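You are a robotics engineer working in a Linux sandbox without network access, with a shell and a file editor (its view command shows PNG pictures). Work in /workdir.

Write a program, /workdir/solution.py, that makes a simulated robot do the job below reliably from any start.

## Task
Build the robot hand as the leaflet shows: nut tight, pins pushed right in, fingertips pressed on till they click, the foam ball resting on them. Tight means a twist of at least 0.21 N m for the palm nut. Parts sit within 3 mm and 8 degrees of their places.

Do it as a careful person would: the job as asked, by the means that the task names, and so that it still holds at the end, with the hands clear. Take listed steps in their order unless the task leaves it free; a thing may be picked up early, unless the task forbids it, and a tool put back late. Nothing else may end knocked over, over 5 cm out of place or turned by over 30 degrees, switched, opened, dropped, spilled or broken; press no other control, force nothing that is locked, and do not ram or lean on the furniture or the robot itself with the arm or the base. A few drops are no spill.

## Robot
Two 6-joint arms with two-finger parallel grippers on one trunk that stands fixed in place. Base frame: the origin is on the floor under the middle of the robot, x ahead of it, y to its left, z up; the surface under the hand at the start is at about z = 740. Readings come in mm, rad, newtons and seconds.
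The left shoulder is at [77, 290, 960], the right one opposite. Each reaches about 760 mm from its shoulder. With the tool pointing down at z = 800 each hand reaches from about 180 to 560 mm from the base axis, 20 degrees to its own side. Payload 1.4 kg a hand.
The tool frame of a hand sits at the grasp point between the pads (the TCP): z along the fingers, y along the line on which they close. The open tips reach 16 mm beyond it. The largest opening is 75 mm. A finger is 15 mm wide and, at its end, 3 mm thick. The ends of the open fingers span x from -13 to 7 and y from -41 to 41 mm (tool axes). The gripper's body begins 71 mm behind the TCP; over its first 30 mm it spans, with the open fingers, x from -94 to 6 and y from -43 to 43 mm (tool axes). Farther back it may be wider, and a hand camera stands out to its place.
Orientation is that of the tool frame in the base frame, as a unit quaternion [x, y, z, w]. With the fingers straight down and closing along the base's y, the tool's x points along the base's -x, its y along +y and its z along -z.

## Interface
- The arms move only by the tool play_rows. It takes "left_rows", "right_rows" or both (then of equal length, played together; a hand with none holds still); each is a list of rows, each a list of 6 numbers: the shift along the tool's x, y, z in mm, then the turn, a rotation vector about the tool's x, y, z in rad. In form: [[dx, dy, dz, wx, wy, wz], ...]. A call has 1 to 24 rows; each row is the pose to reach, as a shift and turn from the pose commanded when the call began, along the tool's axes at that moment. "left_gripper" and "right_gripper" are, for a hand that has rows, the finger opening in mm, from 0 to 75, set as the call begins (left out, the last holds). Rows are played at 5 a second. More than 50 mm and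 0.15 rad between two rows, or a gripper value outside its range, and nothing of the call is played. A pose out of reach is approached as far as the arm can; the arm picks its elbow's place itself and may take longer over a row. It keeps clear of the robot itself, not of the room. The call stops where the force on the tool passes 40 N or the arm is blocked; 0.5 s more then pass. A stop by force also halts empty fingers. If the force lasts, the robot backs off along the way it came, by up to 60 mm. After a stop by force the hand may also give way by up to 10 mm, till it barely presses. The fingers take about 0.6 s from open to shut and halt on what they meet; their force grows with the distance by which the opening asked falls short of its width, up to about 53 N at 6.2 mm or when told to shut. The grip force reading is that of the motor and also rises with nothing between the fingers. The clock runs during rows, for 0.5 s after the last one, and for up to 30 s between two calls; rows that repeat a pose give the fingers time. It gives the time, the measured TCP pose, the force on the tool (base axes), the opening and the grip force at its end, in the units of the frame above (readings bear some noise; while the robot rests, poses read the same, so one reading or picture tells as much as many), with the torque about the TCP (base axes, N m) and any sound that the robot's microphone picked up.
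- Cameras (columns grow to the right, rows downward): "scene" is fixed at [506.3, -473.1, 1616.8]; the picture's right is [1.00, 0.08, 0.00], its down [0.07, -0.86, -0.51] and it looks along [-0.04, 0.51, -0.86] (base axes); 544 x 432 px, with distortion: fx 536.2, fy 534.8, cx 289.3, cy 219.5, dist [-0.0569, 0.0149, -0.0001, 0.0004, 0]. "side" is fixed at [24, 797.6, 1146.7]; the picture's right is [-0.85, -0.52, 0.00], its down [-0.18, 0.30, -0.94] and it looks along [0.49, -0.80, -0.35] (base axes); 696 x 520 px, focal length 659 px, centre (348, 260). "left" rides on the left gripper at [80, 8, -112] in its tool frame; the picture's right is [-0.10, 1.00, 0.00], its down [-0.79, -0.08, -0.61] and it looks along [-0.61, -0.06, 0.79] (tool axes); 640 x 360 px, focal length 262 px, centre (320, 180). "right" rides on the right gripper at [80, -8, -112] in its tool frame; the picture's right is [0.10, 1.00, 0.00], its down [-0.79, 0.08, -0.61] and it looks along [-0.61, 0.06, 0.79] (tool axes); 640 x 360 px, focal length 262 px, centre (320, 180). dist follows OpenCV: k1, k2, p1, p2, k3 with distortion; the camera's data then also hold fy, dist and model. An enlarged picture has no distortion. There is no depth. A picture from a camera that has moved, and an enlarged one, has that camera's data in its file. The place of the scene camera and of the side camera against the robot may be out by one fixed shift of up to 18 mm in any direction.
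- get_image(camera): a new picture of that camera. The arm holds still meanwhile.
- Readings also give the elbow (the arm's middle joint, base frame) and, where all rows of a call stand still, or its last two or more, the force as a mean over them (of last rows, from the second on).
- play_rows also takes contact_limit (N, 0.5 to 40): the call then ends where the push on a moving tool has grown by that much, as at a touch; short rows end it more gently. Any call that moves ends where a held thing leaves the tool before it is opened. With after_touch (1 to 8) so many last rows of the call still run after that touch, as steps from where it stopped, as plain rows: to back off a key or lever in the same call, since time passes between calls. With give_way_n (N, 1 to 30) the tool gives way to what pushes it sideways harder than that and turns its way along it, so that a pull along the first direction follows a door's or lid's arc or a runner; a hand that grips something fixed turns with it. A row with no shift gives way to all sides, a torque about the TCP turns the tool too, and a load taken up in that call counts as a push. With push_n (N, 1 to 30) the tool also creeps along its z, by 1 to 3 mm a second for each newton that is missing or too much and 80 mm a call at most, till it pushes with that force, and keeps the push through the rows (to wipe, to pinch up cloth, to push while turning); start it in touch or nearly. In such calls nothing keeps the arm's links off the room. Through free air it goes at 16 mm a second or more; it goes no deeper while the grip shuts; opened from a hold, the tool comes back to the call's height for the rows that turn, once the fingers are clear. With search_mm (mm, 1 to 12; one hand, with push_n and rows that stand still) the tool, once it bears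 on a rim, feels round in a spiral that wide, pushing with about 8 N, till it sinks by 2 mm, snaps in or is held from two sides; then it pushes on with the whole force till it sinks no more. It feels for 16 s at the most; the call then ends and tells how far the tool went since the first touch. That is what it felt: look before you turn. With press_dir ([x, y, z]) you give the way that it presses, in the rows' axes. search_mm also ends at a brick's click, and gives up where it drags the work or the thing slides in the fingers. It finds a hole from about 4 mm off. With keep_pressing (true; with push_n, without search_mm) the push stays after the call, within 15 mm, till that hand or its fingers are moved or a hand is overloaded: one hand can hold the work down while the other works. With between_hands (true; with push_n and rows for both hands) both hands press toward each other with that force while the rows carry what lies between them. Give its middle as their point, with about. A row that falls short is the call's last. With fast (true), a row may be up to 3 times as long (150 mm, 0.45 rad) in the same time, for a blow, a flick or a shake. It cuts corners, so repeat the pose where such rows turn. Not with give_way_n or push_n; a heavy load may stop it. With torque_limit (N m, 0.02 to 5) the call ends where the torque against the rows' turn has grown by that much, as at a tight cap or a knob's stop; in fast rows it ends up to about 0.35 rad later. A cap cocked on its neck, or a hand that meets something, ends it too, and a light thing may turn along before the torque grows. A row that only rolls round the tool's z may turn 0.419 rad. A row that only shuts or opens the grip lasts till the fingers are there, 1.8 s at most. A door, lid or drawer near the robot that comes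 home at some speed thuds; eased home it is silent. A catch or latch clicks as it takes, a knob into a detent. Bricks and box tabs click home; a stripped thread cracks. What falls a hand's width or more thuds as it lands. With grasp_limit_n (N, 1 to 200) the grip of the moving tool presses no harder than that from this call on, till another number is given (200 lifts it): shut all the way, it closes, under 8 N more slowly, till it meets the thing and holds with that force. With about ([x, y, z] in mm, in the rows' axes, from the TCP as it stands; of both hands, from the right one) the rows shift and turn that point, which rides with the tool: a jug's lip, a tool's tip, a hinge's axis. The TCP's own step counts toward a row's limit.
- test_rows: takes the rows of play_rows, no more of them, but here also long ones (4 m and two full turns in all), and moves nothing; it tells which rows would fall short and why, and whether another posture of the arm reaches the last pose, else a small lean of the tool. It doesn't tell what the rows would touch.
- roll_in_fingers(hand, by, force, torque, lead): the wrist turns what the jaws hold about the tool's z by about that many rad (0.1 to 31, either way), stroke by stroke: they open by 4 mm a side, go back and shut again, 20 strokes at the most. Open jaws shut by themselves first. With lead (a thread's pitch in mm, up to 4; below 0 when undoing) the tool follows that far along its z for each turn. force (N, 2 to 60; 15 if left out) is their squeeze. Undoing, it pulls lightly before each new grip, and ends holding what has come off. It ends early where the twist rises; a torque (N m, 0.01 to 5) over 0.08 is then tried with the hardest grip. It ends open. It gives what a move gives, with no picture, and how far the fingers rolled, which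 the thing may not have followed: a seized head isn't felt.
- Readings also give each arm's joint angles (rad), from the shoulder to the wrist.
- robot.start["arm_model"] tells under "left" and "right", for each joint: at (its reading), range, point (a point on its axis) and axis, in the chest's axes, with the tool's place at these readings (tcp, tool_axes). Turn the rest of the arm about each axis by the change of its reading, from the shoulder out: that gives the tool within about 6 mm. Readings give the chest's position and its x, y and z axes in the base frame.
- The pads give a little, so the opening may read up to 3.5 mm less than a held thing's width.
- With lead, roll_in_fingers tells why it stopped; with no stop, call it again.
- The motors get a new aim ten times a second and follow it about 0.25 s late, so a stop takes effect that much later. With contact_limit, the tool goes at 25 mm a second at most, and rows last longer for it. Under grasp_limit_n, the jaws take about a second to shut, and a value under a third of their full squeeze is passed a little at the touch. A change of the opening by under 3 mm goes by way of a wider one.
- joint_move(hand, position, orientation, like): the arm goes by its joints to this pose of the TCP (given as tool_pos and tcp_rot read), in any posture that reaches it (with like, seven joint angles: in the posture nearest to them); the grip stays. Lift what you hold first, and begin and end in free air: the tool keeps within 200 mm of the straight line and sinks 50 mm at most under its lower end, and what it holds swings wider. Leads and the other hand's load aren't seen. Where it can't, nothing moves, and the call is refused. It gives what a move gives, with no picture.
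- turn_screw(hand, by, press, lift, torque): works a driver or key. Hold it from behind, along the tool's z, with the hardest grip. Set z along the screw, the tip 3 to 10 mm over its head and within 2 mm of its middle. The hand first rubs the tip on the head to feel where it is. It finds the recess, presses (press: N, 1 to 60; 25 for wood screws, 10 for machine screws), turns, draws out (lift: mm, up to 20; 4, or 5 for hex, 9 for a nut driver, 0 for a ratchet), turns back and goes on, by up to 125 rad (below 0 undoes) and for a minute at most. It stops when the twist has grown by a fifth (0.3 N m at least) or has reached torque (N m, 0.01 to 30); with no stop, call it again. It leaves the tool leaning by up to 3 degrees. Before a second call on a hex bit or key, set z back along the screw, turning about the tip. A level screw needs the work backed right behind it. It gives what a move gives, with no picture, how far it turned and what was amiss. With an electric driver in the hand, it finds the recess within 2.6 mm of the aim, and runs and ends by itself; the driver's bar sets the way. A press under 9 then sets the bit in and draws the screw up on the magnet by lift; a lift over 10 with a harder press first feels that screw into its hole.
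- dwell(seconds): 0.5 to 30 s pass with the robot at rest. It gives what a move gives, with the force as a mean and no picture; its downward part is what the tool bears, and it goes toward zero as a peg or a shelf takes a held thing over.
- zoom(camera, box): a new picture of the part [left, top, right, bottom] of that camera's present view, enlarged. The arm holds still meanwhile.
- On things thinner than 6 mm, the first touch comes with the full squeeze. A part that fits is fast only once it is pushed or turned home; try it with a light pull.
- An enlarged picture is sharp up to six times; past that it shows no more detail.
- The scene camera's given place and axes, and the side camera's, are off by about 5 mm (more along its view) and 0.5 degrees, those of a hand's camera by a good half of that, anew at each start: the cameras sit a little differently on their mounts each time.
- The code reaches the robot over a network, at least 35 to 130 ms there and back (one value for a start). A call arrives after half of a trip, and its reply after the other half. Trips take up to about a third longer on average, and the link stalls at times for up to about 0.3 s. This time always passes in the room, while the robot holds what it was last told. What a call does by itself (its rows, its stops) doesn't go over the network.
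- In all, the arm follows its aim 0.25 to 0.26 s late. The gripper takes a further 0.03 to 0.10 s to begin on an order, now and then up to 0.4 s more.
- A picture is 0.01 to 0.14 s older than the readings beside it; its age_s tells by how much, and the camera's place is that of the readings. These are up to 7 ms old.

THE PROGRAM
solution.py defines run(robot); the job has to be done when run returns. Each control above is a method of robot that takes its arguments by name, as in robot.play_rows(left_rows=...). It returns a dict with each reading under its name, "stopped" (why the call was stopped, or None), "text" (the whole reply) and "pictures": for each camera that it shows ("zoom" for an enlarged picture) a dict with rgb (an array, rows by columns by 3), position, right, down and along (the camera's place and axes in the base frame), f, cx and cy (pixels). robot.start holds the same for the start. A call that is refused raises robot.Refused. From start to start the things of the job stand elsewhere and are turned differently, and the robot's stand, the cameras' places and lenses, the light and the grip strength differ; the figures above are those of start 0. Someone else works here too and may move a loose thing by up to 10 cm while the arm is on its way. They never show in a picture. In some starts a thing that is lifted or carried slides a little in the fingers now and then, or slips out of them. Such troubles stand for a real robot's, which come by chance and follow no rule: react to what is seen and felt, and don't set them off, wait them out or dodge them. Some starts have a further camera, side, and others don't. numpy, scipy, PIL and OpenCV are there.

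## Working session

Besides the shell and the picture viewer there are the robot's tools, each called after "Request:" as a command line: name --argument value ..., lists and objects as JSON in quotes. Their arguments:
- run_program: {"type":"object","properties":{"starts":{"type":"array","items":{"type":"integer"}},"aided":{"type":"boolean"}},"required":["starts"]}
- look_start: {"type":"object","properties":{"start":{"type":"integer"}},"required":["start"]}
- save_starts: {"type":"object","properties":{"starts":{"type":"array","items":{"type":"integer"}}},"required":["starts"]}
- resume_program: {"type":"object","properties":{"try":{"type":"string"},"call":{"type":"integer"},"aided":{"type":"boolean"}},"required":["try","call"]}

Start 0 reads:
clock: 0.0
left_tool_pos: [307.9, 131.7, 994.0]
left_tcp_rot: [0.0, 1.0, -0.008, 0.003]
left_wrist_force: [0.3, 0.4, 0.5]
left_torque: [0.03, -0.02, 0.0]
left_grip_width: 75.0
left_gripper_force: 0.0
left_joint angles: [0.518, 0.237, 0.0, 1.503, 1.388, 1.56, 0.517]
left_elbow: [131.0, 258.9, 1217.1]
right_tool_pos: [294.8, -156.4, 1021.5]
right_tcp_rot: [0.001, 1.0, 0.003, -0.002]
right_wrist_force: [-0.2, -0.3, -0.4]
right_torque: [-0.02, -0.02, -0.03]
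right_grip_width: 75.0
right_gripper_force: 0.0
right_joint angles: [0.473, 0.171, 0.0, 1.475, 1.496, 1.566, 0.475]
right_elbow: [117.9, -270.1, 1220.0]
chest position: [0.0, 0.0, 960.0]
chest axes: [[1.0, -0.0004, 0.0], [0.0004, 1.0, 0.0], [0.0, 0.0, 1.0]]
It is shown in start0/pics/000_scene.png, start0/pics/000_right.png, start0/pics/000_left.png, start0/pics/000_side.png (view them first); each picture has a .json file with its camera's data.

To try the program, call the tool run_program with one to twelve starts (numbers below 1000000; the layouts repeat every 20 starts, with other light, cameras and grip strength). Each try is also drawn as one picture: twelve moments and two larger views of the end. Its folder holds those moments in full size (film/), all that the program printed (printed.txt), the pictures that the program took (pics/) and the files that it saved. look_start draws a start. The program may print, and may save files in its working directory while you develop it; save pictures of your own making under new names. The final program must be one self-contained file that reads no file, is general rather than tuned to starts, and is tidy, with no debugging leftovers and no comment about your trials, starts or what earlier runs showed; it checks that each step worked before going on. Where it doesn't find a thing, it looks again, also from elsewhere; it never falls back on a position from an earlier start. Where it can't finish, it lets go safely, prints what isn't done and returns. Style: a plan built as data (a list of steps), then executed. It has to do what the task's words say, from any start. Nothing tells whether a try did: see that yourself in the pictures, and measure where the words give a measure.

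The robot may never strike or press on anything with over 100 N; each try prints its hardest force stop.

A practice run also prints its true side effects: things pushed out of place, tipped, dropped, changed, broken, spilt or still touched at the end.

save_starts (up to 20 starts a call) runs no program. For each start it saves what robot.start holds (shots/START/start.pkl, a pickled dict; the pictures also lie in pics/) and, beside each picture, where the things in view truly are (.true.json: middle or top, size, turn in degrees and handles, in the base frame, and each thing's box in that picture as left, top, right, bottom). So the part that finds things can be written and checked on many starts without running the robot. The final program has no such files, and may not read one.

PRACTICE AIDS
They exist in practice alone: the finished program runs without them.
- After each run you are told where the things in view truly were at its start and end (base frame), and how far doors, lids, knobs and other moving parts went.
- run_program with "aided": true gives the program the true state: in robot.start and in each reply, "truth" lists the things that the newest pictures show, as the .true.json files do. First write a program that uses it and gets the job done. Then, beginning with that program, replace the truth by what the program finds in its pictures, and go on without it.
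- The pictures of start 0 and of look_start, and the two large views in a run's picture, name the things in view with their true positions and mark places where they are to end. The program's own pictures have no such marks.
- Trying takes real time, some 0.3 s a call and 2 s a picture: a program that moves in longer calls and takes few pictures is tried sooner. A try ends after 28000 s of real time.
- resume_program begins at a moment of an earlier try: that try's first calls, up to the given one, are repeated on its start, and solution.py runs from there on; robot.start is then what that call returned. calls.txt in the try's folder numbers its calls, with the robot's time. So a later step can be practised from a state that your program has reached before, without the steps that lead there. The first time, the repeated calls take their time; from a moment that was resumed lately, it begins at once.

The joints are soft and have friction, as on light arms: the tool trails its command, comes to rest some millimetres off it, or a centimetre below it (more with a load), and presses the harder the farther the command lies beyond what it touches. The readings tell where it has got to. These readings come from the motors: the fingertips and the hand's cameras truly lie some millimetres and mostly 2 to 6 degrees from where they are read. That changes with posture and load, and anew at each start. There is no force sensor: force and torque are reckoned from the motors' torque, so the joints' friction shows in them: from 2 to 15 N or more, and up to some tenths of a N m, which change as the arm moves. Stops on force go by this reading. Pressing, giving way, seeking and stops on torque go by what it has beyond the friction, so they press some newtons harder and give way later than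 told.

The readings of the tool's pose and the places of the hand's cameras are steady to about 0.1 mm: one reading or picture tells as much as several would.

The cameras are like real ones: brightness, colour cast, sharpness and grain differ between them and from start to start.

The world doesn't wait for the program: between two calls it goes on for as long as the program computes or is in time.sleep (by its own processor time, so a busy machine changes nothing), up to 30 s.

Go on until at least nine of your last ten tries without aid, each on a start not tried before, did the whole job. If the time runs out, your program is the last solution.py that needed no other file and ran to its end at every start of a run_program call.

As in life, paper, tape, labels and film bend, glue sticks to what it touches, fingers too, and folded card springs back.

```bash
cd /workdir; ls -laR . | head -50; for f in start0/pics/*.json; do echo $f; cat $f; echo; done; nproc; free -g; python3 -V
```

```text
.:
total 16
drwxr-xr-x  4 agent agent 4096 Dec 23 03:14 .
drwxr-xr-x 22 root  root  4096 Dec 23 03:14 ..
drwxr-xr-x  2 agent agent 4096 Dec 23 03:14 pics
drwxr-xr-x  3 agent agent 4096 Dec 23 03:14 start0

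./pics:
total 8
drwxr-xr-x 2 agent agent 4096 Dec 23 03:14 .
drwxr-xr-x 4 agent agent 4096 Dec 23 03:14 ..

./start0:
total 12
drwxr-xr-x 3 agent agent 4096 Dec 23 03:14 .
drwxr-xr-x 4 agent agent 4096 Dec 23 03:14 ..
drwxr-xr-x 2 agent agent 4096 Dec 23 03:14 pics

./start0/pics:
total 1440
drwxr-xr-x 2 agent agent   4096 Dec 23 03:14 .
drwxr-xr-x 3 agent agent   4096 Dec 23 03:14 ..
-rw-r--r-- 1 agent agent    195 Jan  1  1970 000_left.json
-rw-r--r-- 1 agent agent 324824 Jan  1  1970 000_left.png
-rw-r--r-- 1 agent agent    193 Jan  1  1970 000_right.json
-rw-r--r-- 1 agent agent 307526 Jan  1  1970 000_right.png
-rw-r--r-- 1 agent agent    274 Jan  1  1970 000_scene.json
-rw-r--r-- 1 agent agent 343300 Jan  1  1970 000_scene.png
-rw-r--r-- 1 agent agent    195 Jan  1  1970 000_side.json
-rw-r--r-- 1 agent agent 465492 Jan  1  1970 000_side.png
start0/pics/000_left.json
{"position": [227.5, 141.2, 1104.5], "right": [0.0981, 0.995, -0.0143], "down": [0.782, -0.0681, 0.6196], "along": [0.6155, -0.072, -0.7848], "f": 261.7, "cx": 320.0, "cy": 180.0, "age_s": 0.037}
start0/pics/000_right.json
{"position": [215.0, -163.8, 1133.5], "right": [-0.096, 0.9954, 0.0055], "down": [0.788, 0.0727, 0.6113], "along": [0.6081, 0.063, -0.7914], "f": 261.7, "cx": 320.0, "cy": 180.0, "age_s": 0.03}
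start0/pics/000_scene.json
{"position": [506.3, -473.1, 1616.8], "right": [0.997, 0.0774, 0.0], "down": [0.0666, -0.8573, -0.5104], "along": [-0.0395, 0.5089, -0.8599], "f": 536.2, "cx": 289.3, "cy": 219.5, "fy": 534.8, "dist": [-0.0569, 0.0149, -0.0001, 0.0004, 0], "model": "radial", "age_s": 0.091}
start0/pics/000_side.json
{"position": [24.0, 797.6, 1146.7], "right": [-0.8523, -0.523, 0.0], "down": [-0.1835, 0.2991, -0.9364], "along": [0.4898, -0.7981, -0.3509], "f": 659.1, "cx": 348.0, "cy": 260.0, "age_s": 0.041}
2
               total        used        free      shared  buff/cache   available
Mem:               3           0           3           0           0           3
Swap:              0           0           0
Python 3.13.15
```

View /workdir/start0/pics/000_scene.png

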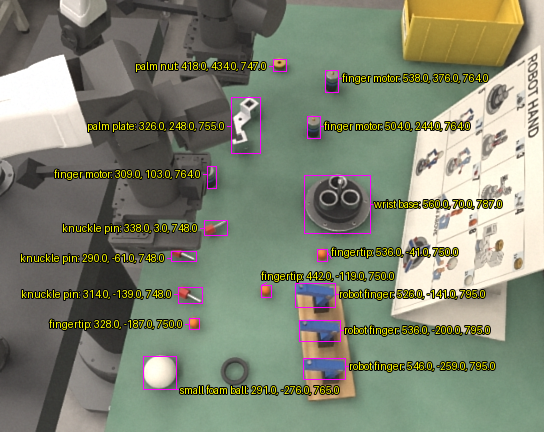

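View /workdir/start0/pics/000_right.png

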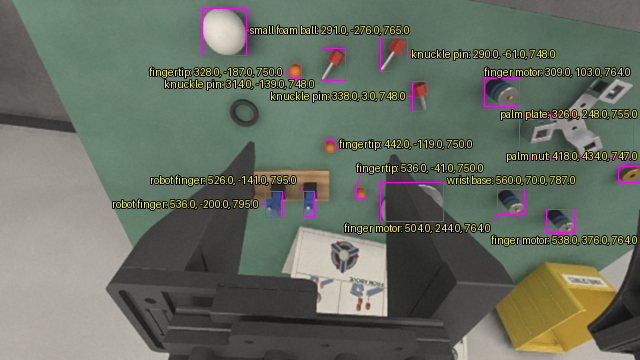

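View /workdir/start0/pics/000_left.png

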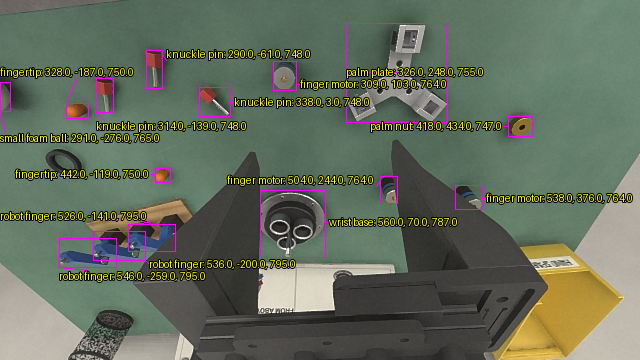

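View /workdir/start0/pics/000_side.png

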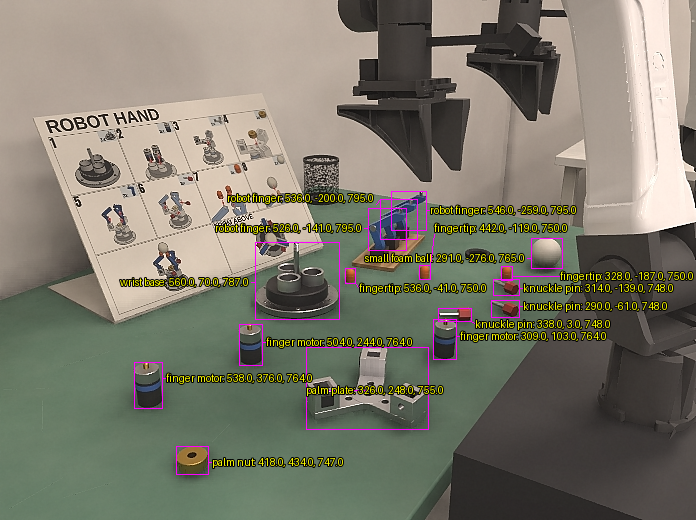

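Request:
save_starts --starts '[0,1,2,3,4,5,6,7,8,9,10,11,12,13,14,15,16,17,18,19]'

```text
shots/0: start.pkl, pics/000_scene.true.json, pics/000_right.true.json, pics/000_left.true.json, pics/000_side.true.json
shots/1: start.pkl, pics/000_scene.true.json, pics/000_right.true.json, pics/000_left.true.json, pics/000_side.true.json
shots/2: start.pkl, pics/000_scene.true.json, pics/000_right.true.json, pics/000_left.true.json, pics/000_side.true.json
shots/3: start.pkl, pics/000_scene.true.json, pics/000_right.true.json, pics/000_left.true.json, pics/000_side.true.json
shots/4: start.pkl, pics/000_scene.true.json, pics/000_right.true.json, pics/000_left.true.json, pics/000_side.true.json
shots/5: start.pkl, pics/000_scene.true.json, pics/000_right.true.json, pics/000_left.true.json, pics/000_side.true.json
shots/6: start.pkl, pics/000_scene.true.json, pics/000_right.true.json, pics/000_left.true.json, pics/000_side.true.json
shots/7: start.pkl, pics/000_scene.true.json, pics/000_right.true.json, pics/000_left.true.json, pics/000_side.true.json
shots/8: start.pkl, pics/000_scene.true.json, pics/000_right.true.json, pics/000_left.true.json, pics/000_side.true.json
shots/9: start.pkl, pics/000_scene.true.json, pics/000_right.true.json, pics/000_left.true.json, pics/000_side.true.json
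shots/10: start.pkl, pics/000_scene.true.json, pics/000_right.true.json, pics/000_left.true.json, pics/000_side.true.json
shots/11: start.pkl, pics/000_scene.true.json, pics/000_right.true.json, pics/000_left.true.json, pics/000_side.true.json
shots/12: start.pkl, pics/000_scene.true.json, pics/000_right.true.json, pics/000_left.true.json, pics/000_side.true.json
shots/13: start.pkl, pics/000_scene.true.json, pics/000_right.true.json, pics/000_left.true.json, pics/000_side.true.json
shots/14: start.pkl, pics/000_scene.true.json, pics/000_right.true.json, pics/000_left.true.json, pics/000_side.true.json
shots/15: start.pkl, pics/000_scene.true.json, pics/000_right.true.json, pics/000_left.true.json, pics/000_side.true.json
shots/16: start.pkl, pics/000_scene.true.json, pics/000_right.true.json, pics/000_left.true.json, pics/000_side.true.json
shots/17: start.pkl, pics/000_scene.true.json, pics/000_right.true.json, pics/000_left.true.json, pics/000_side.true.json
shots/18: start.pkl, pics/000_scene.true.json, pics/000_right.true.json, pics/000_left.true.json, pics/000_side.true.json
shots/19: start.pkl, pics/000_scene.true.json, pics/000_right.true.json, pics/000_left.true.json, pics/000_side.true.json
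```

```bash
cd /workdir; cat > solution.py <<'E'
from PIL import Image
def run(robot):
    print(robot.start['text'])
    print({k:v for k,v in robot.start.items() if k not in('pictures','text')})
    print(dir(robot))
    for i,(c,b) in enumerate([('side',[20,85,330,320]),('side',[40,120,160,210]),('side',[140,100,290,200]),('side',[60,175,210,265]),('side',[190,150,310,260]),('side',[120,220,220,300]),('scene',[390,30,544,330]),('side',[240,225,360,325]),('side',[295,335,440,440]),('side',[340,180,450,280]),('side',[430,260,530,360]),('side',[120,355,240,485]),('scene',[290,165,385,245]),('scene',[280,270,370,405]),('scene',[200,85,290,160])]):
        r=robot.zoom(camera=c,box=b)
        if i==0: print({k:v for k,v in r.items() if k not in('pictures',)}, {k:v for k,v in r['pictures']['zoom'].items() if k!='rgb'})
        print(r['pictures']['zoom']['rgb'].shape)
E
```

```text
(no output)
```

Request:
run_program --starts '[0]' --aided true

```text
start 0: the program ran to its end; ended at 2 s after 15 calls; force stops 0; side effects: none; picture: runs/002_start0/film.png
truly, at the start (base frame, mm): wrist base middle [560.0, 70.0, 787.0], turned -113.0 degrees; palm plate middle [326.0, 248.0, 755.0], turned 83.0 degrees; finger motor middle [504.0, 244.0, 764.0], turned 129.0 degrees; robot finger middle [526.0, -141.0, 795.0], turned 10.0 degrees; knuckle pin middle [338.0, 3.0, 748.0], turned -55.0 degrees; finger motor middle [309.0, 103.0, 764.0], turned -2.0 degrees; robot finger middle [536.0, -200.0, 795.0], turned 10.0 degrees; knuckle pin middle [290.0, -61.0, 748.0], turned -111.0 degrees; finger motor middle [538.0, 376.0, 764.0], turned -88.0 degrees; robot finger middle [546.0, -259.0, 795.0], turned 10.0 degrees; knuckle pin middle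 [314.0, -139.0, 748.0], turned -114.0 degrees; small foam ball middle [291.0, -276.0, 765.0], turned -91.0 degrees; fingertip middle [536.0, -41.0, 750.0], turned 130.0 degrees; fingertip middle [442.0, -119.0, 750.0], turned 89.0 degrees; fingertip middle [328.0, -187.0, 750.0], turned -76.0 degrees; palm nut middle [418.0, 434.0, 747.0], turned 75.0 degrees
truly, at the end (base frame, mm): wrist base middle [560.0, 70.0, 787.0], turned -113.0 degrees; palm plate middle [326.0, 248.0, 755.0], turned 83.0 degrees; finger motor middle [504.0, 244.0, 764.0], turned 129.0 degrees; robot finger middle [526.0, -141.0, 795.0], turned 10.0 degrees; knuckle pin middle [338.0, 3.0, 748.0], turned -55.0 degrees; finger motor middle [309.0, 103.0, 764.0], turned -2.0 degrees; robot finger middle [536.0, -200.0, 795.0], turned 10.0 degrees; knuckle pin middle [290.0, -61.0, 748.0], turned -111.0 degrees; finger motor middle [538.0, 376.0, 764.0], turned -88.0 degrees; robot finger middle [546.0, -259.0, 795.0], turned 10.0 degrees; knuckle pin middle [314.0, -139.0, 748.0], turned -114.0 degrees; small foam ball middle [291.0, -276.0, 765.0], turned -91.0 degrees; fingertip middle [536.0, -41.0, 750.0], turned 130.0 degrees; fingertip middle [442.0, -119.0, 750.0], turned 89.0 degrees; fingertip middle [328.0, -187.0, 750.0], turned -76.0 degrees; palm nut middle [418.0, 434.0, 747.0], turned 75.0 degrees
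31.0, 113.0, 31.0], 'yaw': 83.0, 'tilt': 0, 'foot_top_z': [740.0, 771.0]}, {'name': 'finger motor', 'centre': [504.0, 244.0, 764.0], 'size': [26.0, 26.0, 49.0], 'yaw': 129.0, 'tilt': 0, 'foot_top_z': [740.0, 789.0]}, {'name': 'robot finger', 'centre': [526.0, -141.0, 795.0], 'size': [62.0, 14.0, 95.0], 'yaw': 10.0, 'tilt': 2, 'foot_top_z': [747.0, 844.0]}, {'name': 'knuckle pin', 'centre': [338.0, 3.0, 748.0], 'size': [18.0, 16.0, 44.0], 'yaw': -55.0, 'tilt': 90, 'foot_top_z': [740.0, 756.0]}, {'name': 'finger motor', 'centre': [309.0, 103.0, 764.0], 'size': [26.0, 26.0, 49.0], 'yaw': -2.0, 'tilt': 0, 'foot_top_z': [740.0, 789.0]}, {'name': 'robot finger', 'centre': [536.0, -200.0, 795.0], 'size': [62.0, 14.0, 95.0], 'yaw': 10.0, 'tilt': 2, 'foot_top_z': [747.0, 844.0]}, {'name': 'knuckle pin', 'centre': [290.0, -61.0, 748.0], 'size': [18.0, 16.0, 44.0], 'yaw': -111.0, 'tilt': 90, 'foot_top_z': [740.0, 756.0]}, {'name': 'finger motor', 'centre': [538.0, 376.0, 764.0], 'size': [26.0, 26.0, 49.0], 'yaw': -88.0, 'tilt': 0, 'foot_top_z': [740.0, 789.0]}, {'name': 'robot finger', 'centre': [546.0, -259.0, 795.0], 'size': [62.0, 14.0, 95.0], 'yaw': 10.0, 'tilt': 2, 'foot_top_z': [747.0, 844.0]}, {'name': 'knuckle pin', 'centre': [314.0, -139.0, 748.0], 'size': [18.0, 16.0, 44.0], 'yaw': -114.0, 'tilt': 90, 'foot_top_z': [740.0, 756.0]}, {'name': 'small foam ball', 'centre': [291.0, -276.0, 765.0], 'size': [50.0, 50.0, 50.0], 'yaw': -91.0, 'tilt': 0, 'foot_top_z': [740.0, 790.0]}, {'name': 'fingertip', 'centre': [536.0, -41.0, 750.0], 'size': [16.0, 16.0, 21.0], 'yaw': 130.0, 'tilt': 0, 'foot_top_z': [740.0, 761.0]}, {'name': 'fingertip', 'centre': [442.0, -119.0, 750.0], 'size': [16.0, 16.0, 21.0], 'yaw': 89.0, 'tilt': 0, 'foot_top_z': [740.0, 761.0]}, {'name': 'fingertip', 'centre':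 [328.0, -187.0, 750.0], 'size': [16.0, 16.0, 21.0], 'yaw': -76.0, 'tilt': 0, 'foot_top_z': [740.0, 761.0]}, {'name': 'palm nut', 'centre': [418.0, 434.0, 747.0], 'size': [28.0, 28.0, 14.0], 'yaw': 75.0, 'tilt': 0, 'foot_top_z': [740.0, 754.0]}]} {'position': array([  24. ,  797.6, 1146.7]), 'right': array([-0.8523, -0.523 ,  0.    ]), 'down': array([-0.1835,  0.2991, -0.9364]), 'along': array([ 0.4898, -0.7981, -0.3509]), 'f': 1458.5, 'cx': 730.8, 'cy': 387.2, 'age_s': 0.054}
(520, 696, 3)
(520, 696, 3)
(520, 696, 3)
(520, 696, 3)
(520, 696, 3)
(520, 696, 3)
(435, 544, 3)
(520, 696, 3)
(520, 696, 3)
(520, 696, 3)
(520, 696, 3)
(520, 696, 3)
(435, 544, 3)
(435, 544, 3)
(435, 544, 3)
```

```bash
cd /workdir; ls -R runs | head -60; head -c 9000 runs/002_start0/printed.txt; cat runs/002_start0/calls.txt; cat shots/0/pics/000_scene.true.json
```

```text
runs:
002_start0

runs/002_start0:
calls.txt
film
film.png
pics
printed.txt
solution.py

runs/002_start0/film:
00_0s.png
01_0s.png
02_0s.png
03_0s.png
04_0s.png
05_0s.png
06_2s.png
07_2s.png
08_2s.png
09_2s.png
10_2s.png
11_2s.png

runs/002_start0/pics:
000_left.json
000_left.png
000_right.json
000_right.png
000_scene.json
000_scene.png
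000_side.json
000_side.png
001_zoom.json
001_zoom.png
002_zoom.json
002_zoom.png
003_zoom.json
003_zoom.png
004_zoom.json
004_zoom.png
005_zoom.json
005_zoom.png
006_zoom.json
006_zoom.png
007_zoom.json
007_zoom.png
008_zoom.json
008_zoom.png
009_zoom.json
009_zoom.png
010_zoom.json
010_zoom.png
011_zoom.json
011_zoom.png
012_zoom.json
012_zoom.png
013_zoom.json
013_zoom.png
clock: 0.0
left_tool_pos: [307.9, 131.7, 994.0]
left_tcp_rot: [0.0, 1.0, -0.008, 0.003]
left_wrist_force: [0.3, 0.4, 0.5]
left_torque: [0.03, -0.02, 0.0]
left_grip_width: 75.0
left_gripper_force: 0.0
left_joint angles: [0.518, 0.237, 0.0, 1.503, 1.388, 1.56, 0.517]
left_elbow: [131.0, 258.9, 1217.1]
right_tool_pos: [294.8, -156.4, 1021.5]
right_tcp_rot: [0.001, 1.0, 0.003, -0.002]
right_wrist_force: [-0.2, -0.3, -0.4]
right_torque: [-0.02, -0.02, -0.03]
right_grip_width: 75.0
right_gripper_force: 0.0
right_joint angles: [0.473, 0.171, 0.0, 1.475, 1.496, 1.566, 0.475]
right_elbow: [117.9, -270.1, 1220.0]
chest position: [0.0, 0.0, 960.0]
chest axes: [[1.0, -0.0004, 0.0], [0.0004, 1.0, 0.0], [0.0, 0.0, 1.0]]
{'stopped': None, 'clock': 0.0, 'left_tool_pos': [307.9, 131.7, 994.0], 'left_tcp_rot': [0.0, 1.0, -0.008, 0.003], 'left_wrist_force': [0.3, 0.4, 0.5], 'left_torque': [0.03, -0.02, 0.0], 'left_grip_width': 75.0, 'left_gripper_force': 0.0, 'left_joint angles': [0.518, 0.237, 0.0, 1.503, 1.388, 1.56, 0.517], 'left_elbow': [131.0, 258.9, 1217.1], 'right_tool_pos': [294.8, -156.4, 1021.5], 'right_tcp_rot': [0.001, 1.0, 0.003, -0.002], 'right_wrist_force': [-0.2, -0.3, -0.4], 'right_torque': [-0.02, -0.02, -0.03], 'right_grip_width': 75.0, 'right_gripper_force': 0.0, 'right_joint angles': [0.473, 0.171, 0.0, 1.475, 1.496, 1.566, 0.475], 'right_elbow': [117.9, -270.1, 1220.0], 'chest position': [0.0, 0.0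, 960.0], 'chest axes': [[1.0, -0.0004, 0.0], [0.0004, 1.0, 0.0], [0.0, 0.0, 1.0]], 'truth': [{'name': 'wrist base', 'centre': [560.0, 70.0, 787.0], 'size': [124.0, 124.0, 93.0], 'yaw': -113.0, 'tilt': 0, 'foot_top_z': [740.0, 833.0]}, {'name': 'palm plate', 'centre': [326.0, 248.0, 755.0], 'size': [131.0, 113.0, 31.0], 'yaw': 83.0, 'tilt': 0, 'foot_top_z': [740.0, 771.0]}, {'name': 'finger motor', 'centre': [504.0, 244.0, 764.0], 'size': [26.0, 26.0, 49.0], 'yaw': 129.0, 'tilt': 0, 'foot_top_z': [740.0, 789.0]}, {'name': 'robot finger', 'centre': [526.0, -141.0, 795.0], 'size': [62.0, 14.0, 95.0], 'yaw': 10.0, 'tilt': 2, 'foot_top_z': [747.0, 844.0]}, {'name': 'knuckle pin', 'centre': [338.0, 3.0, 748.0], 'size': [18.0, 16.0, 44.0], 'yaw': -55.0, 'tilt': 90, 'foot_top_z': [740.0, 756.0]}, {'name': 'finger motor', 'centre': [309.0, 103.0, 764.0], 'size': [26.0, 26.0, 49.0], 'yaw': -2.0, 'tilt': 0, 'foot_top_z': [740.0, 789.0]}, {'name': 'robot finger', 'centre': [536.0, -200.0, 795.0], 'size': [62.0, 14.0, 95.0], 'yaw': 10.0, 'tilt': 2, 'foot_top_z': [747.0, 844.0]}, {'name': 'knuckle pin', 'centre': [290.0, -61.0, 748.0], 'size': [18.0, 16.0, 44.0], 'yaw': -111.0, 'tilt': 90, 'foot_top_z': [740.0, 756.0]}, {'name': 'finger motor', 'centre': [538.0, 376.0, 764.0], 'size': [26.0, 26.0, 49.0], 'yaw': -88.0, 'tilt': 0, 'foot_top_z': [740.0, 789.0]}, {'name': 'robot finger', 'centre': [546.0, -259.0, 795.0], 'size': [62.0, 14.0, 95.0], 'yaw': 10.0, 'tilt': 2, 'foot_top_z': [747.0, 844.0]}, {'name': 'knuckle pin', 'centre': [314.0, -139.0, 748.0], 'size': [18.0, 16.0, 44.0], 'yaw': -114.0, 'tilt': 90, 'foot_top_z': [740.0, 756.0]}, {'name': 'small foam ball', 'centre': [291.0, -276.0, 765.0], 'size': [50.0, 50.0, 50.0], 'yaw': -91.0, 'tilt': 0, 'foot_top_z': [740.0, 790.0]},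 {'name': 'fingertip', 'centre': [536.0, -41.0, 750.0], 'size': [16.0, 16.0, 21.0], 'yaw': 130.0, 'tilt': 0, 'foot_top_z': [740.0, 761.0]}, {'name': 'fingertip', 'centre': [442.0, -119.0, 750.0], 'size': [16.0, 16.0, 21.0], 'yaw': 89.0, 'tilt': 0, 'foot_top_z': [740.0, 761.0]}, {'name': 'fingertip', 'centre': [328.0, -187.0, 750.0], 'size': [16.0, 16.0, 21.0], 'yaw': -76.0, 'tilt': 0, 'foot_top_z': [740.0, 761.0]}, {'name': 'palm nut', 'centre': [418.0, 434.0, 747.0], 'size': [28.0, 28.0, 14.0], 'yaw': 75.0, 'tilt': 0, 'foot_top_z': [740.0, 754.0]}], 'arm_model': {'left': {'at': [0.51766, 0.23719, 0.0, 1.5029, 1.38789, 1.5598, 0.51732], 'range': [[-2.58309, 3.01942], [-1.53589, 2.05949], [0.0, 0.0], [0.03491, 3.05433], [-1.53589, 1.53589], [0.03491, 3.10669], [-2.05949, 2.05949]], 'point': [[60.0, 300.0, -40.9], [77.4, 290.1, 0.0], [77.4, 290.1, 0.0], [131.3, 259.4, 256.6], [349.9, 134.9, 274.5], [385.1, 114.9, 201.0], [351.0, 133.9, 165.2]], 'axis': [[0.0, 0.0, -1.0], [0.4948, 0.869, 0.0], [0.0, 0.0, 0.0], [0.4948, 0.869, 0.0], [0.4948, 0.869, 0.0], [0.8689, -0.4948, 0.0137], [-0.0065, 0.0163, 0.9998]], 'slides': [False, False, False, False, False, False, False], 'tcp': [307.9, 131.7, 33.9], 'tool_axes': [[-1.0, 0.0004, -0.0065], [0.0005, 0.9999, -0.0163], [0.0065, -0.0163, -0.9998]]}, 'right': {'at': [0.47264, 0.17139, 0.0, 1.47428, 1.49662, 1.56556, 0.47403], 'range': [[-2.58309, 3.01942], [-1.53589, 2.05949], [0.0, 0.0], [0.03491, 3.05433], [-1.53589, 1.53589], [0.03491, 3.10669], [-2.05949, 2.05949]], 'point': [[60.0, -300.0, -40.9], [77.8, -290.9, 0.0], [77.8, -290.9, 0.0], [117.9, -270.4, 260.1], [339.4, -157.1, 301.6], [374.6, -139.2, 227.6], [339.3, -157.0, 192.3]], 'axis': [[0.0, 0.0, 1.0], [-0.4553, 0.8904, 0.0], [0.0, 0.0, 0.0], [-0.4553, 0.8904, 0.0], [-0.4553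, 0.8904, 0.0], [-0.8904, -0.4553, 0.0007], [-0.0031, 0.0044, -1.0]], 'slides': [False, False, False, False, False, False, False], 'tcp': [294.9, -156.3, 61.4], 'tool_axes': [[-1.0, 0.0014, 0.0031], [0.0014, 1.0, 0.0044], [-0.0031, 0.0044, -1.0]]}}}
['Refused', '__class__', '__delattr__', '__dict__', '__dir__', '__doc__', '__eq__', '__firstlineno__', '__format__', '__ge__', '__getattr__', '__getattribute__', '__getstate__', '__gt__', '__hash__', '__init__', '__init_subclass__', '__le__', '__lt__', '__module__', '__ne__', '__new__', '__reduce__', '__reduce_ex__', '__repr__', '__setattr__', '__sizeof__', '__static_attributes__', '__str__', '__subclasshook__', '__weakref__', '_answer', '_n', 'start']
{'stopped': None, 'text': '2.21 times; it has an f, cx and cy of its own', '2.21 times; it has an f, cx and cy of its own': '', 'truth': [{'name': 'wrist base', 'centre': [560.0, 70.0, 787.0], 'size': [124.0, 124.0, 93.0], 'yaw': -113.0, 'tilt': 0, 'foot_top_z': [740.0, 833.0]}, {'name': 'palm plate', 'centre': [326.0, 248.0, 755.0], 'size': [131.0, 113.0, 31.0], 'yaw': 83.0, 'tilt': 0, 'foot_top_z': [740.0, 771.0]}, {'name': 'finger motor', 'centre': [504.0, 244.0, 764.0], 'size': [26.0, 26.0, 49.0], 'yaw': 129.0, 'tilt': 0, 'foot_top_z': [740.0, 789.0]}, {'name': 'robot finger', 'centre': [526.0, -141.0, 795.0], 'size': [62.0, 14.0, 95.0], 'yaw': 10.0, 'tilt': 2, 'foot_top_z': [747.0, 844.0]}, {'name': 'knuckle pin', 'centre': [338.0, 3.0, 748.0], 'size': [18.0, 16.0, 44.0], 'yaw': -55.0, 'tilt': 90, 'foot_top_z': [740.0, 756.0]}, {'name': 'finger motor', 'centre': [309.0, 103.0, 764.0], 'size': [26.0, 26.0, 49.0], 'yaw': -2.0, 'tilt': 0, 'foot_top_z': [740.0, 789.0]}, {'name': 'robot finger', 'centre': [536.0, -200.0, 795.0], 'size': [62.0, 14.0, 95.0], 'yaw': 10.0, 'tilt':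 2, 'foot_top_z': [747.0, 844.0]}, {'name': 'knuckle pin', 'centre': [290.0, -61.0, 748.0], 'size': [18.0, 16.0, 44.0], 'yaw': -111.0, 'tilt': 90, 'foot_top_z': [740.0, 756.0]}, {'name': 'finger motor', 'centre': [538.0, 376.0, 764.0], 'size': [26.0, 26.0, 49.0], 'yaw': -88.0, 'tilt': 0, 'foot_top_z': [740.0, 789.0]}, {'name': 'robot finger', 'centre': [546.0, -259.0, 795.0], 'size': [62.0, 14.0, 95.0], 'yaw': 10.0, 'tilt': 2, 'foot_top_z': [747.0, 844.0]}, {'name': 'knuckle pin', 'centre': [314.0, -139.0, 748.0], 'size': [18.0, 16.0, 44.0], 'yaw': -114.0, 'tilt': 90, 'foot_top_z': [740.0, 756.0]}, {'name': 'small foam ball', 'centre': [291.0, -276.0, 765.0], 'size': [50.0, 50.0, 50.0], 'yaw': -91.0, 'tilt': 0, 'foot_top_z': [740.0, 790.0]}, {'name': 'fingertip', 'centre': [536.0, -41.0, 750.0], 'size': [16.0, 16.0, 21.0], 'yaw': 130.0, 'tilt': 0, 'foot_top_z': [740.0, 761.0]}, {'name': 'fingertip', 'centre': [442.0, -119.0, 750.0], 'size': [16.0, 16.0, 21.0], 'yaw': 89.0, 'tilt': 0, 'foot_top_z': [740.0, 761.0]}, {'name': 'fingertip', 'centre': [328.0, -187.0, 750.0], 'size': [16.0, 16.0, 21.0], 'yaw': -76.0, 'tilt': 0, 'foot_top_z': [740.0, 761.0]}, {'name': 'palm nut', 'centre': [418.0, 434.0, 747.0], 'size': [28.0, 28.0, 14.0], 'yaw': 75.0, 'tilt': 0, 'foot_top_z': [740.0, 754.0]}]} {'position': array([  24. ,  797.6, 1146.7]), 'right': array([-0.8523, -0.523 ,  0.    ]), 'down': array([-0.1835,  0.2991, -0.9364]), 'along': array([ 0.4898, -0.7981, -0.3509]), 'f': 1458.5, 'cx': 730.8, 'cy': 387.2, 'age_s': 0.054}
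(520, 696, 3)
(520, 696, 3)
(520, 696, 3)
(520, 696, 3)
(520, 696, 3)
(520, 696, 3)
(435, 544, 3)
(520, 696, 3)
(520, 696, 3)
(520, 696, 3)
(520, 696, 3)
(520, 696, 3)
(435, 544, 3)
(435, 544, 3)
(435, 544, 3)
1 0.1 s zoom
2 0.2 s zoom
3 0.3 s zoom
4 0.4 s zoom
5 0.5 s zoom
6 0.7 s zoom
7 0.8 s zoom
8 0.9 s zoom
9 1.0 s zoom
10 1.1 s zoom
11 1.2 s zoom
12 1.3 s zoom
13 1.4 s zoom
14 1.5 s zoom
15 1.6 s zoom
{"time_s": 0.0, "things": [{"name": "wrist base", "centre": [560.0, 70.0, 787.0], "size": [124.0, 124.0, 93.0], "yaw": -113.0, "tilt": 0, "foot_top_z": [740.0, 833.0], "box": [304, 175, 370, 233]}, {"name": "palm plate", "centre": [326.0, 248.0, 755.0], "size": [131.0, 113.0, 31.0], "yaw": 83.0, "tilt": 0, "foot_top_z": [740.0, 771.0], "box": [231, 97, 260, 153]}, {"name": "finger motor", "centre": [504.0, 244.0, 764.0], "size": [26.0, 26.0, 49.0], "yaw": 129.0, "tilt": 0, "foot_top_z": [740.0, 789.0], "box": [307, 116, 320, 138]}, {"name": "robot finger", "centre": [526.0, -141.0, 795.0], "size": [62.0, 14.0, 95.0], "yaw": 10.0, "tilt": 2, "foot_top_z": [747.0, 844.0], "box": [295, 283, 335, 307]}, {"name": "knuckle pin", "centre": [338.0, 3.0, 748.0], "size": [18.0, 16.0, 44.0], "yaw": -55.0, "tilt": 90, "foot_top_z": [740.0, 756.0], "box": [204, 220, 227, 235]}, {"name": "finger motor", "centre": [309.0, 103.0, 764.0], "size": [26.0, 26.0, 49.0], "yaw": -2.0, "tilt": 0, "foot_top_z": [740.0, 789.0], "box": [207, 166, 216, 188]}, {"name": "robot finger", "centre": [536.0, -200.0, 795.0], "size": [62.0, 14.0, 95.0], "yaw": 10.0, "tilt": 2, "foot_top_z": [747.0, 844.0], "box": [299, 320, 340, 341]}, {"name": "knuckle pin", "centre": [290.0, -61.0, 748.0], "size": [18.0, 16.0, 44.0], "yaw": -111.0, "tilt": 90, "foot_top_z": [740.0, 756.0], "box": [171, 251, 196, 261]},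 {"name": "finger motor", "centre": [538.0, 376.0, 764.0], "size": [26.0, 26.0, 49.0], "yaw": -88.0, "tilt": 0, "foot_top_z": [740.0, 789.0], "box": [325, 70, 338, 92]}, {"name": "robot finger", "centre": [546.0, -259.0, 795.0], "size": [62.0, 14.0, 95.0], "yaw": 10.0, "tilt": 2, "foot_top_z": [747.0, 844.0], "box": [303, 358, 345, 379]}, {"name": "knuckle pin", "centre": [314.0, -139.0, 748.0], "size": [18.0, 16.0, 44.0], "yaw": -114.0, "tilt": 90, "foot_top_z": [740.0, 756.0], "box": [178, 287, 202, 303]}, {"name": "small foam ball", "centre": [291.0, -276.0, 765.0], "size": [50.0, 50.0, 50.0], "yaw": -91.0, "tilt": 0, "foot_top_z": [740.0, 790.0], "box": [143, 356, 176, 389]}, {"name": "fingertip", "centre": [536.0, -41.0, 750.0], "size": [16.0, 16.0, 21.0], "yaw": 130.0, "tilt": 0, "foot_top_z": [740.0, 761.0], "box": [317, 249, 327, 261]}, {"name": "fingertip", "centre": [442.0, -119.0, 750.0], "size": [16.0, 16.0, 21.0], "yaw": 89.0, "tilt": 0, "foot_top_z": [740.0, 761.0], "box": [261, 285, 271, 297]}, {"name": "fingertip", "centre": [328.0, -187.0, 750.0], "size": [16.0, 16.0, 21.0], "yaw": -76.0, "tilt": 0, "foot_top_z": [740.0, 761.0], "box": [189, 318, 199, 329]}, {"name": "palm nut", "centre": [418.0, 434.0, 747.0], "size": [28.0, 28.0, 14.0], "yaw": 75.0, "tilt": 0, "foot_top_z": [740.0, 754.0], "box": [273, 59, 286, 71]}]}
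```

View /workdir/runs/002_start0/pics/001_zoom.png

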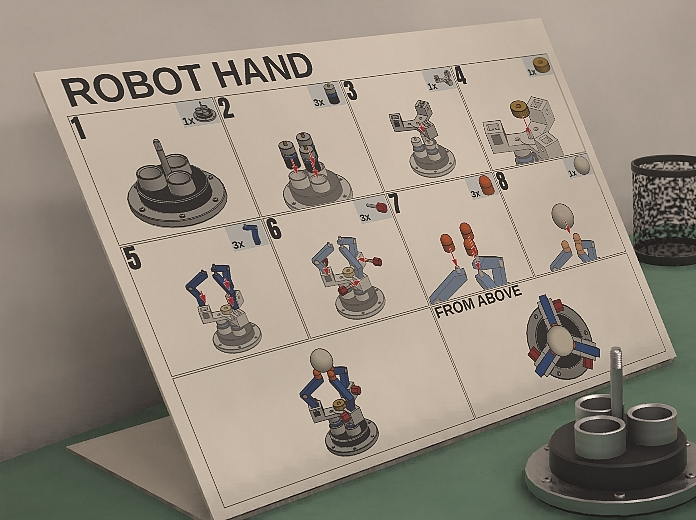

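```bash
cd /workdir; mkdir -p tools v; cat > tools/mont.py <<'E'
import sys
from PIL import Image
def mont(files,out,cols=2,scale=1.0):
    ims=[f if isinstance(f,Image.Image) else Image.open(f).convert('RGB') for f in files]
    if scale!=1: ims=[i.resize((int(i.width*scale),int(i.height*scale)),Image.LANCZOS) for i in ims]
    w=max(i.width for i in ims);h=max(i.height for i in ims)
    rows=(len(ims)+cols-1)//cols
    M=Image.new('RGB',(w*cols,h*rows))
    for k,i in enumerate(ims): M.paste(i,((k%cols)*w,(k//cols)*h))
    M.save(out)
if __name__=='__main__':
    mont(sys.argv[4:],sys.argv[1],int(sys.argv[2]),float(sys.argv[3]))
E
P=runs/002_start0/pics; python3 tools/mont.py v/a.png 2 1 $P/00[2-5]_zoom.png; python3 tools/mont.py v/b.png 2 1 $P/00[89]_zoom.png $P/01[01]_zoom.png; python3 tools/mont.py v/c.png 3 0.8 $P/00[67]_zoom.png $P/01[2345]_zoom.png
```

```text
(no output)
```

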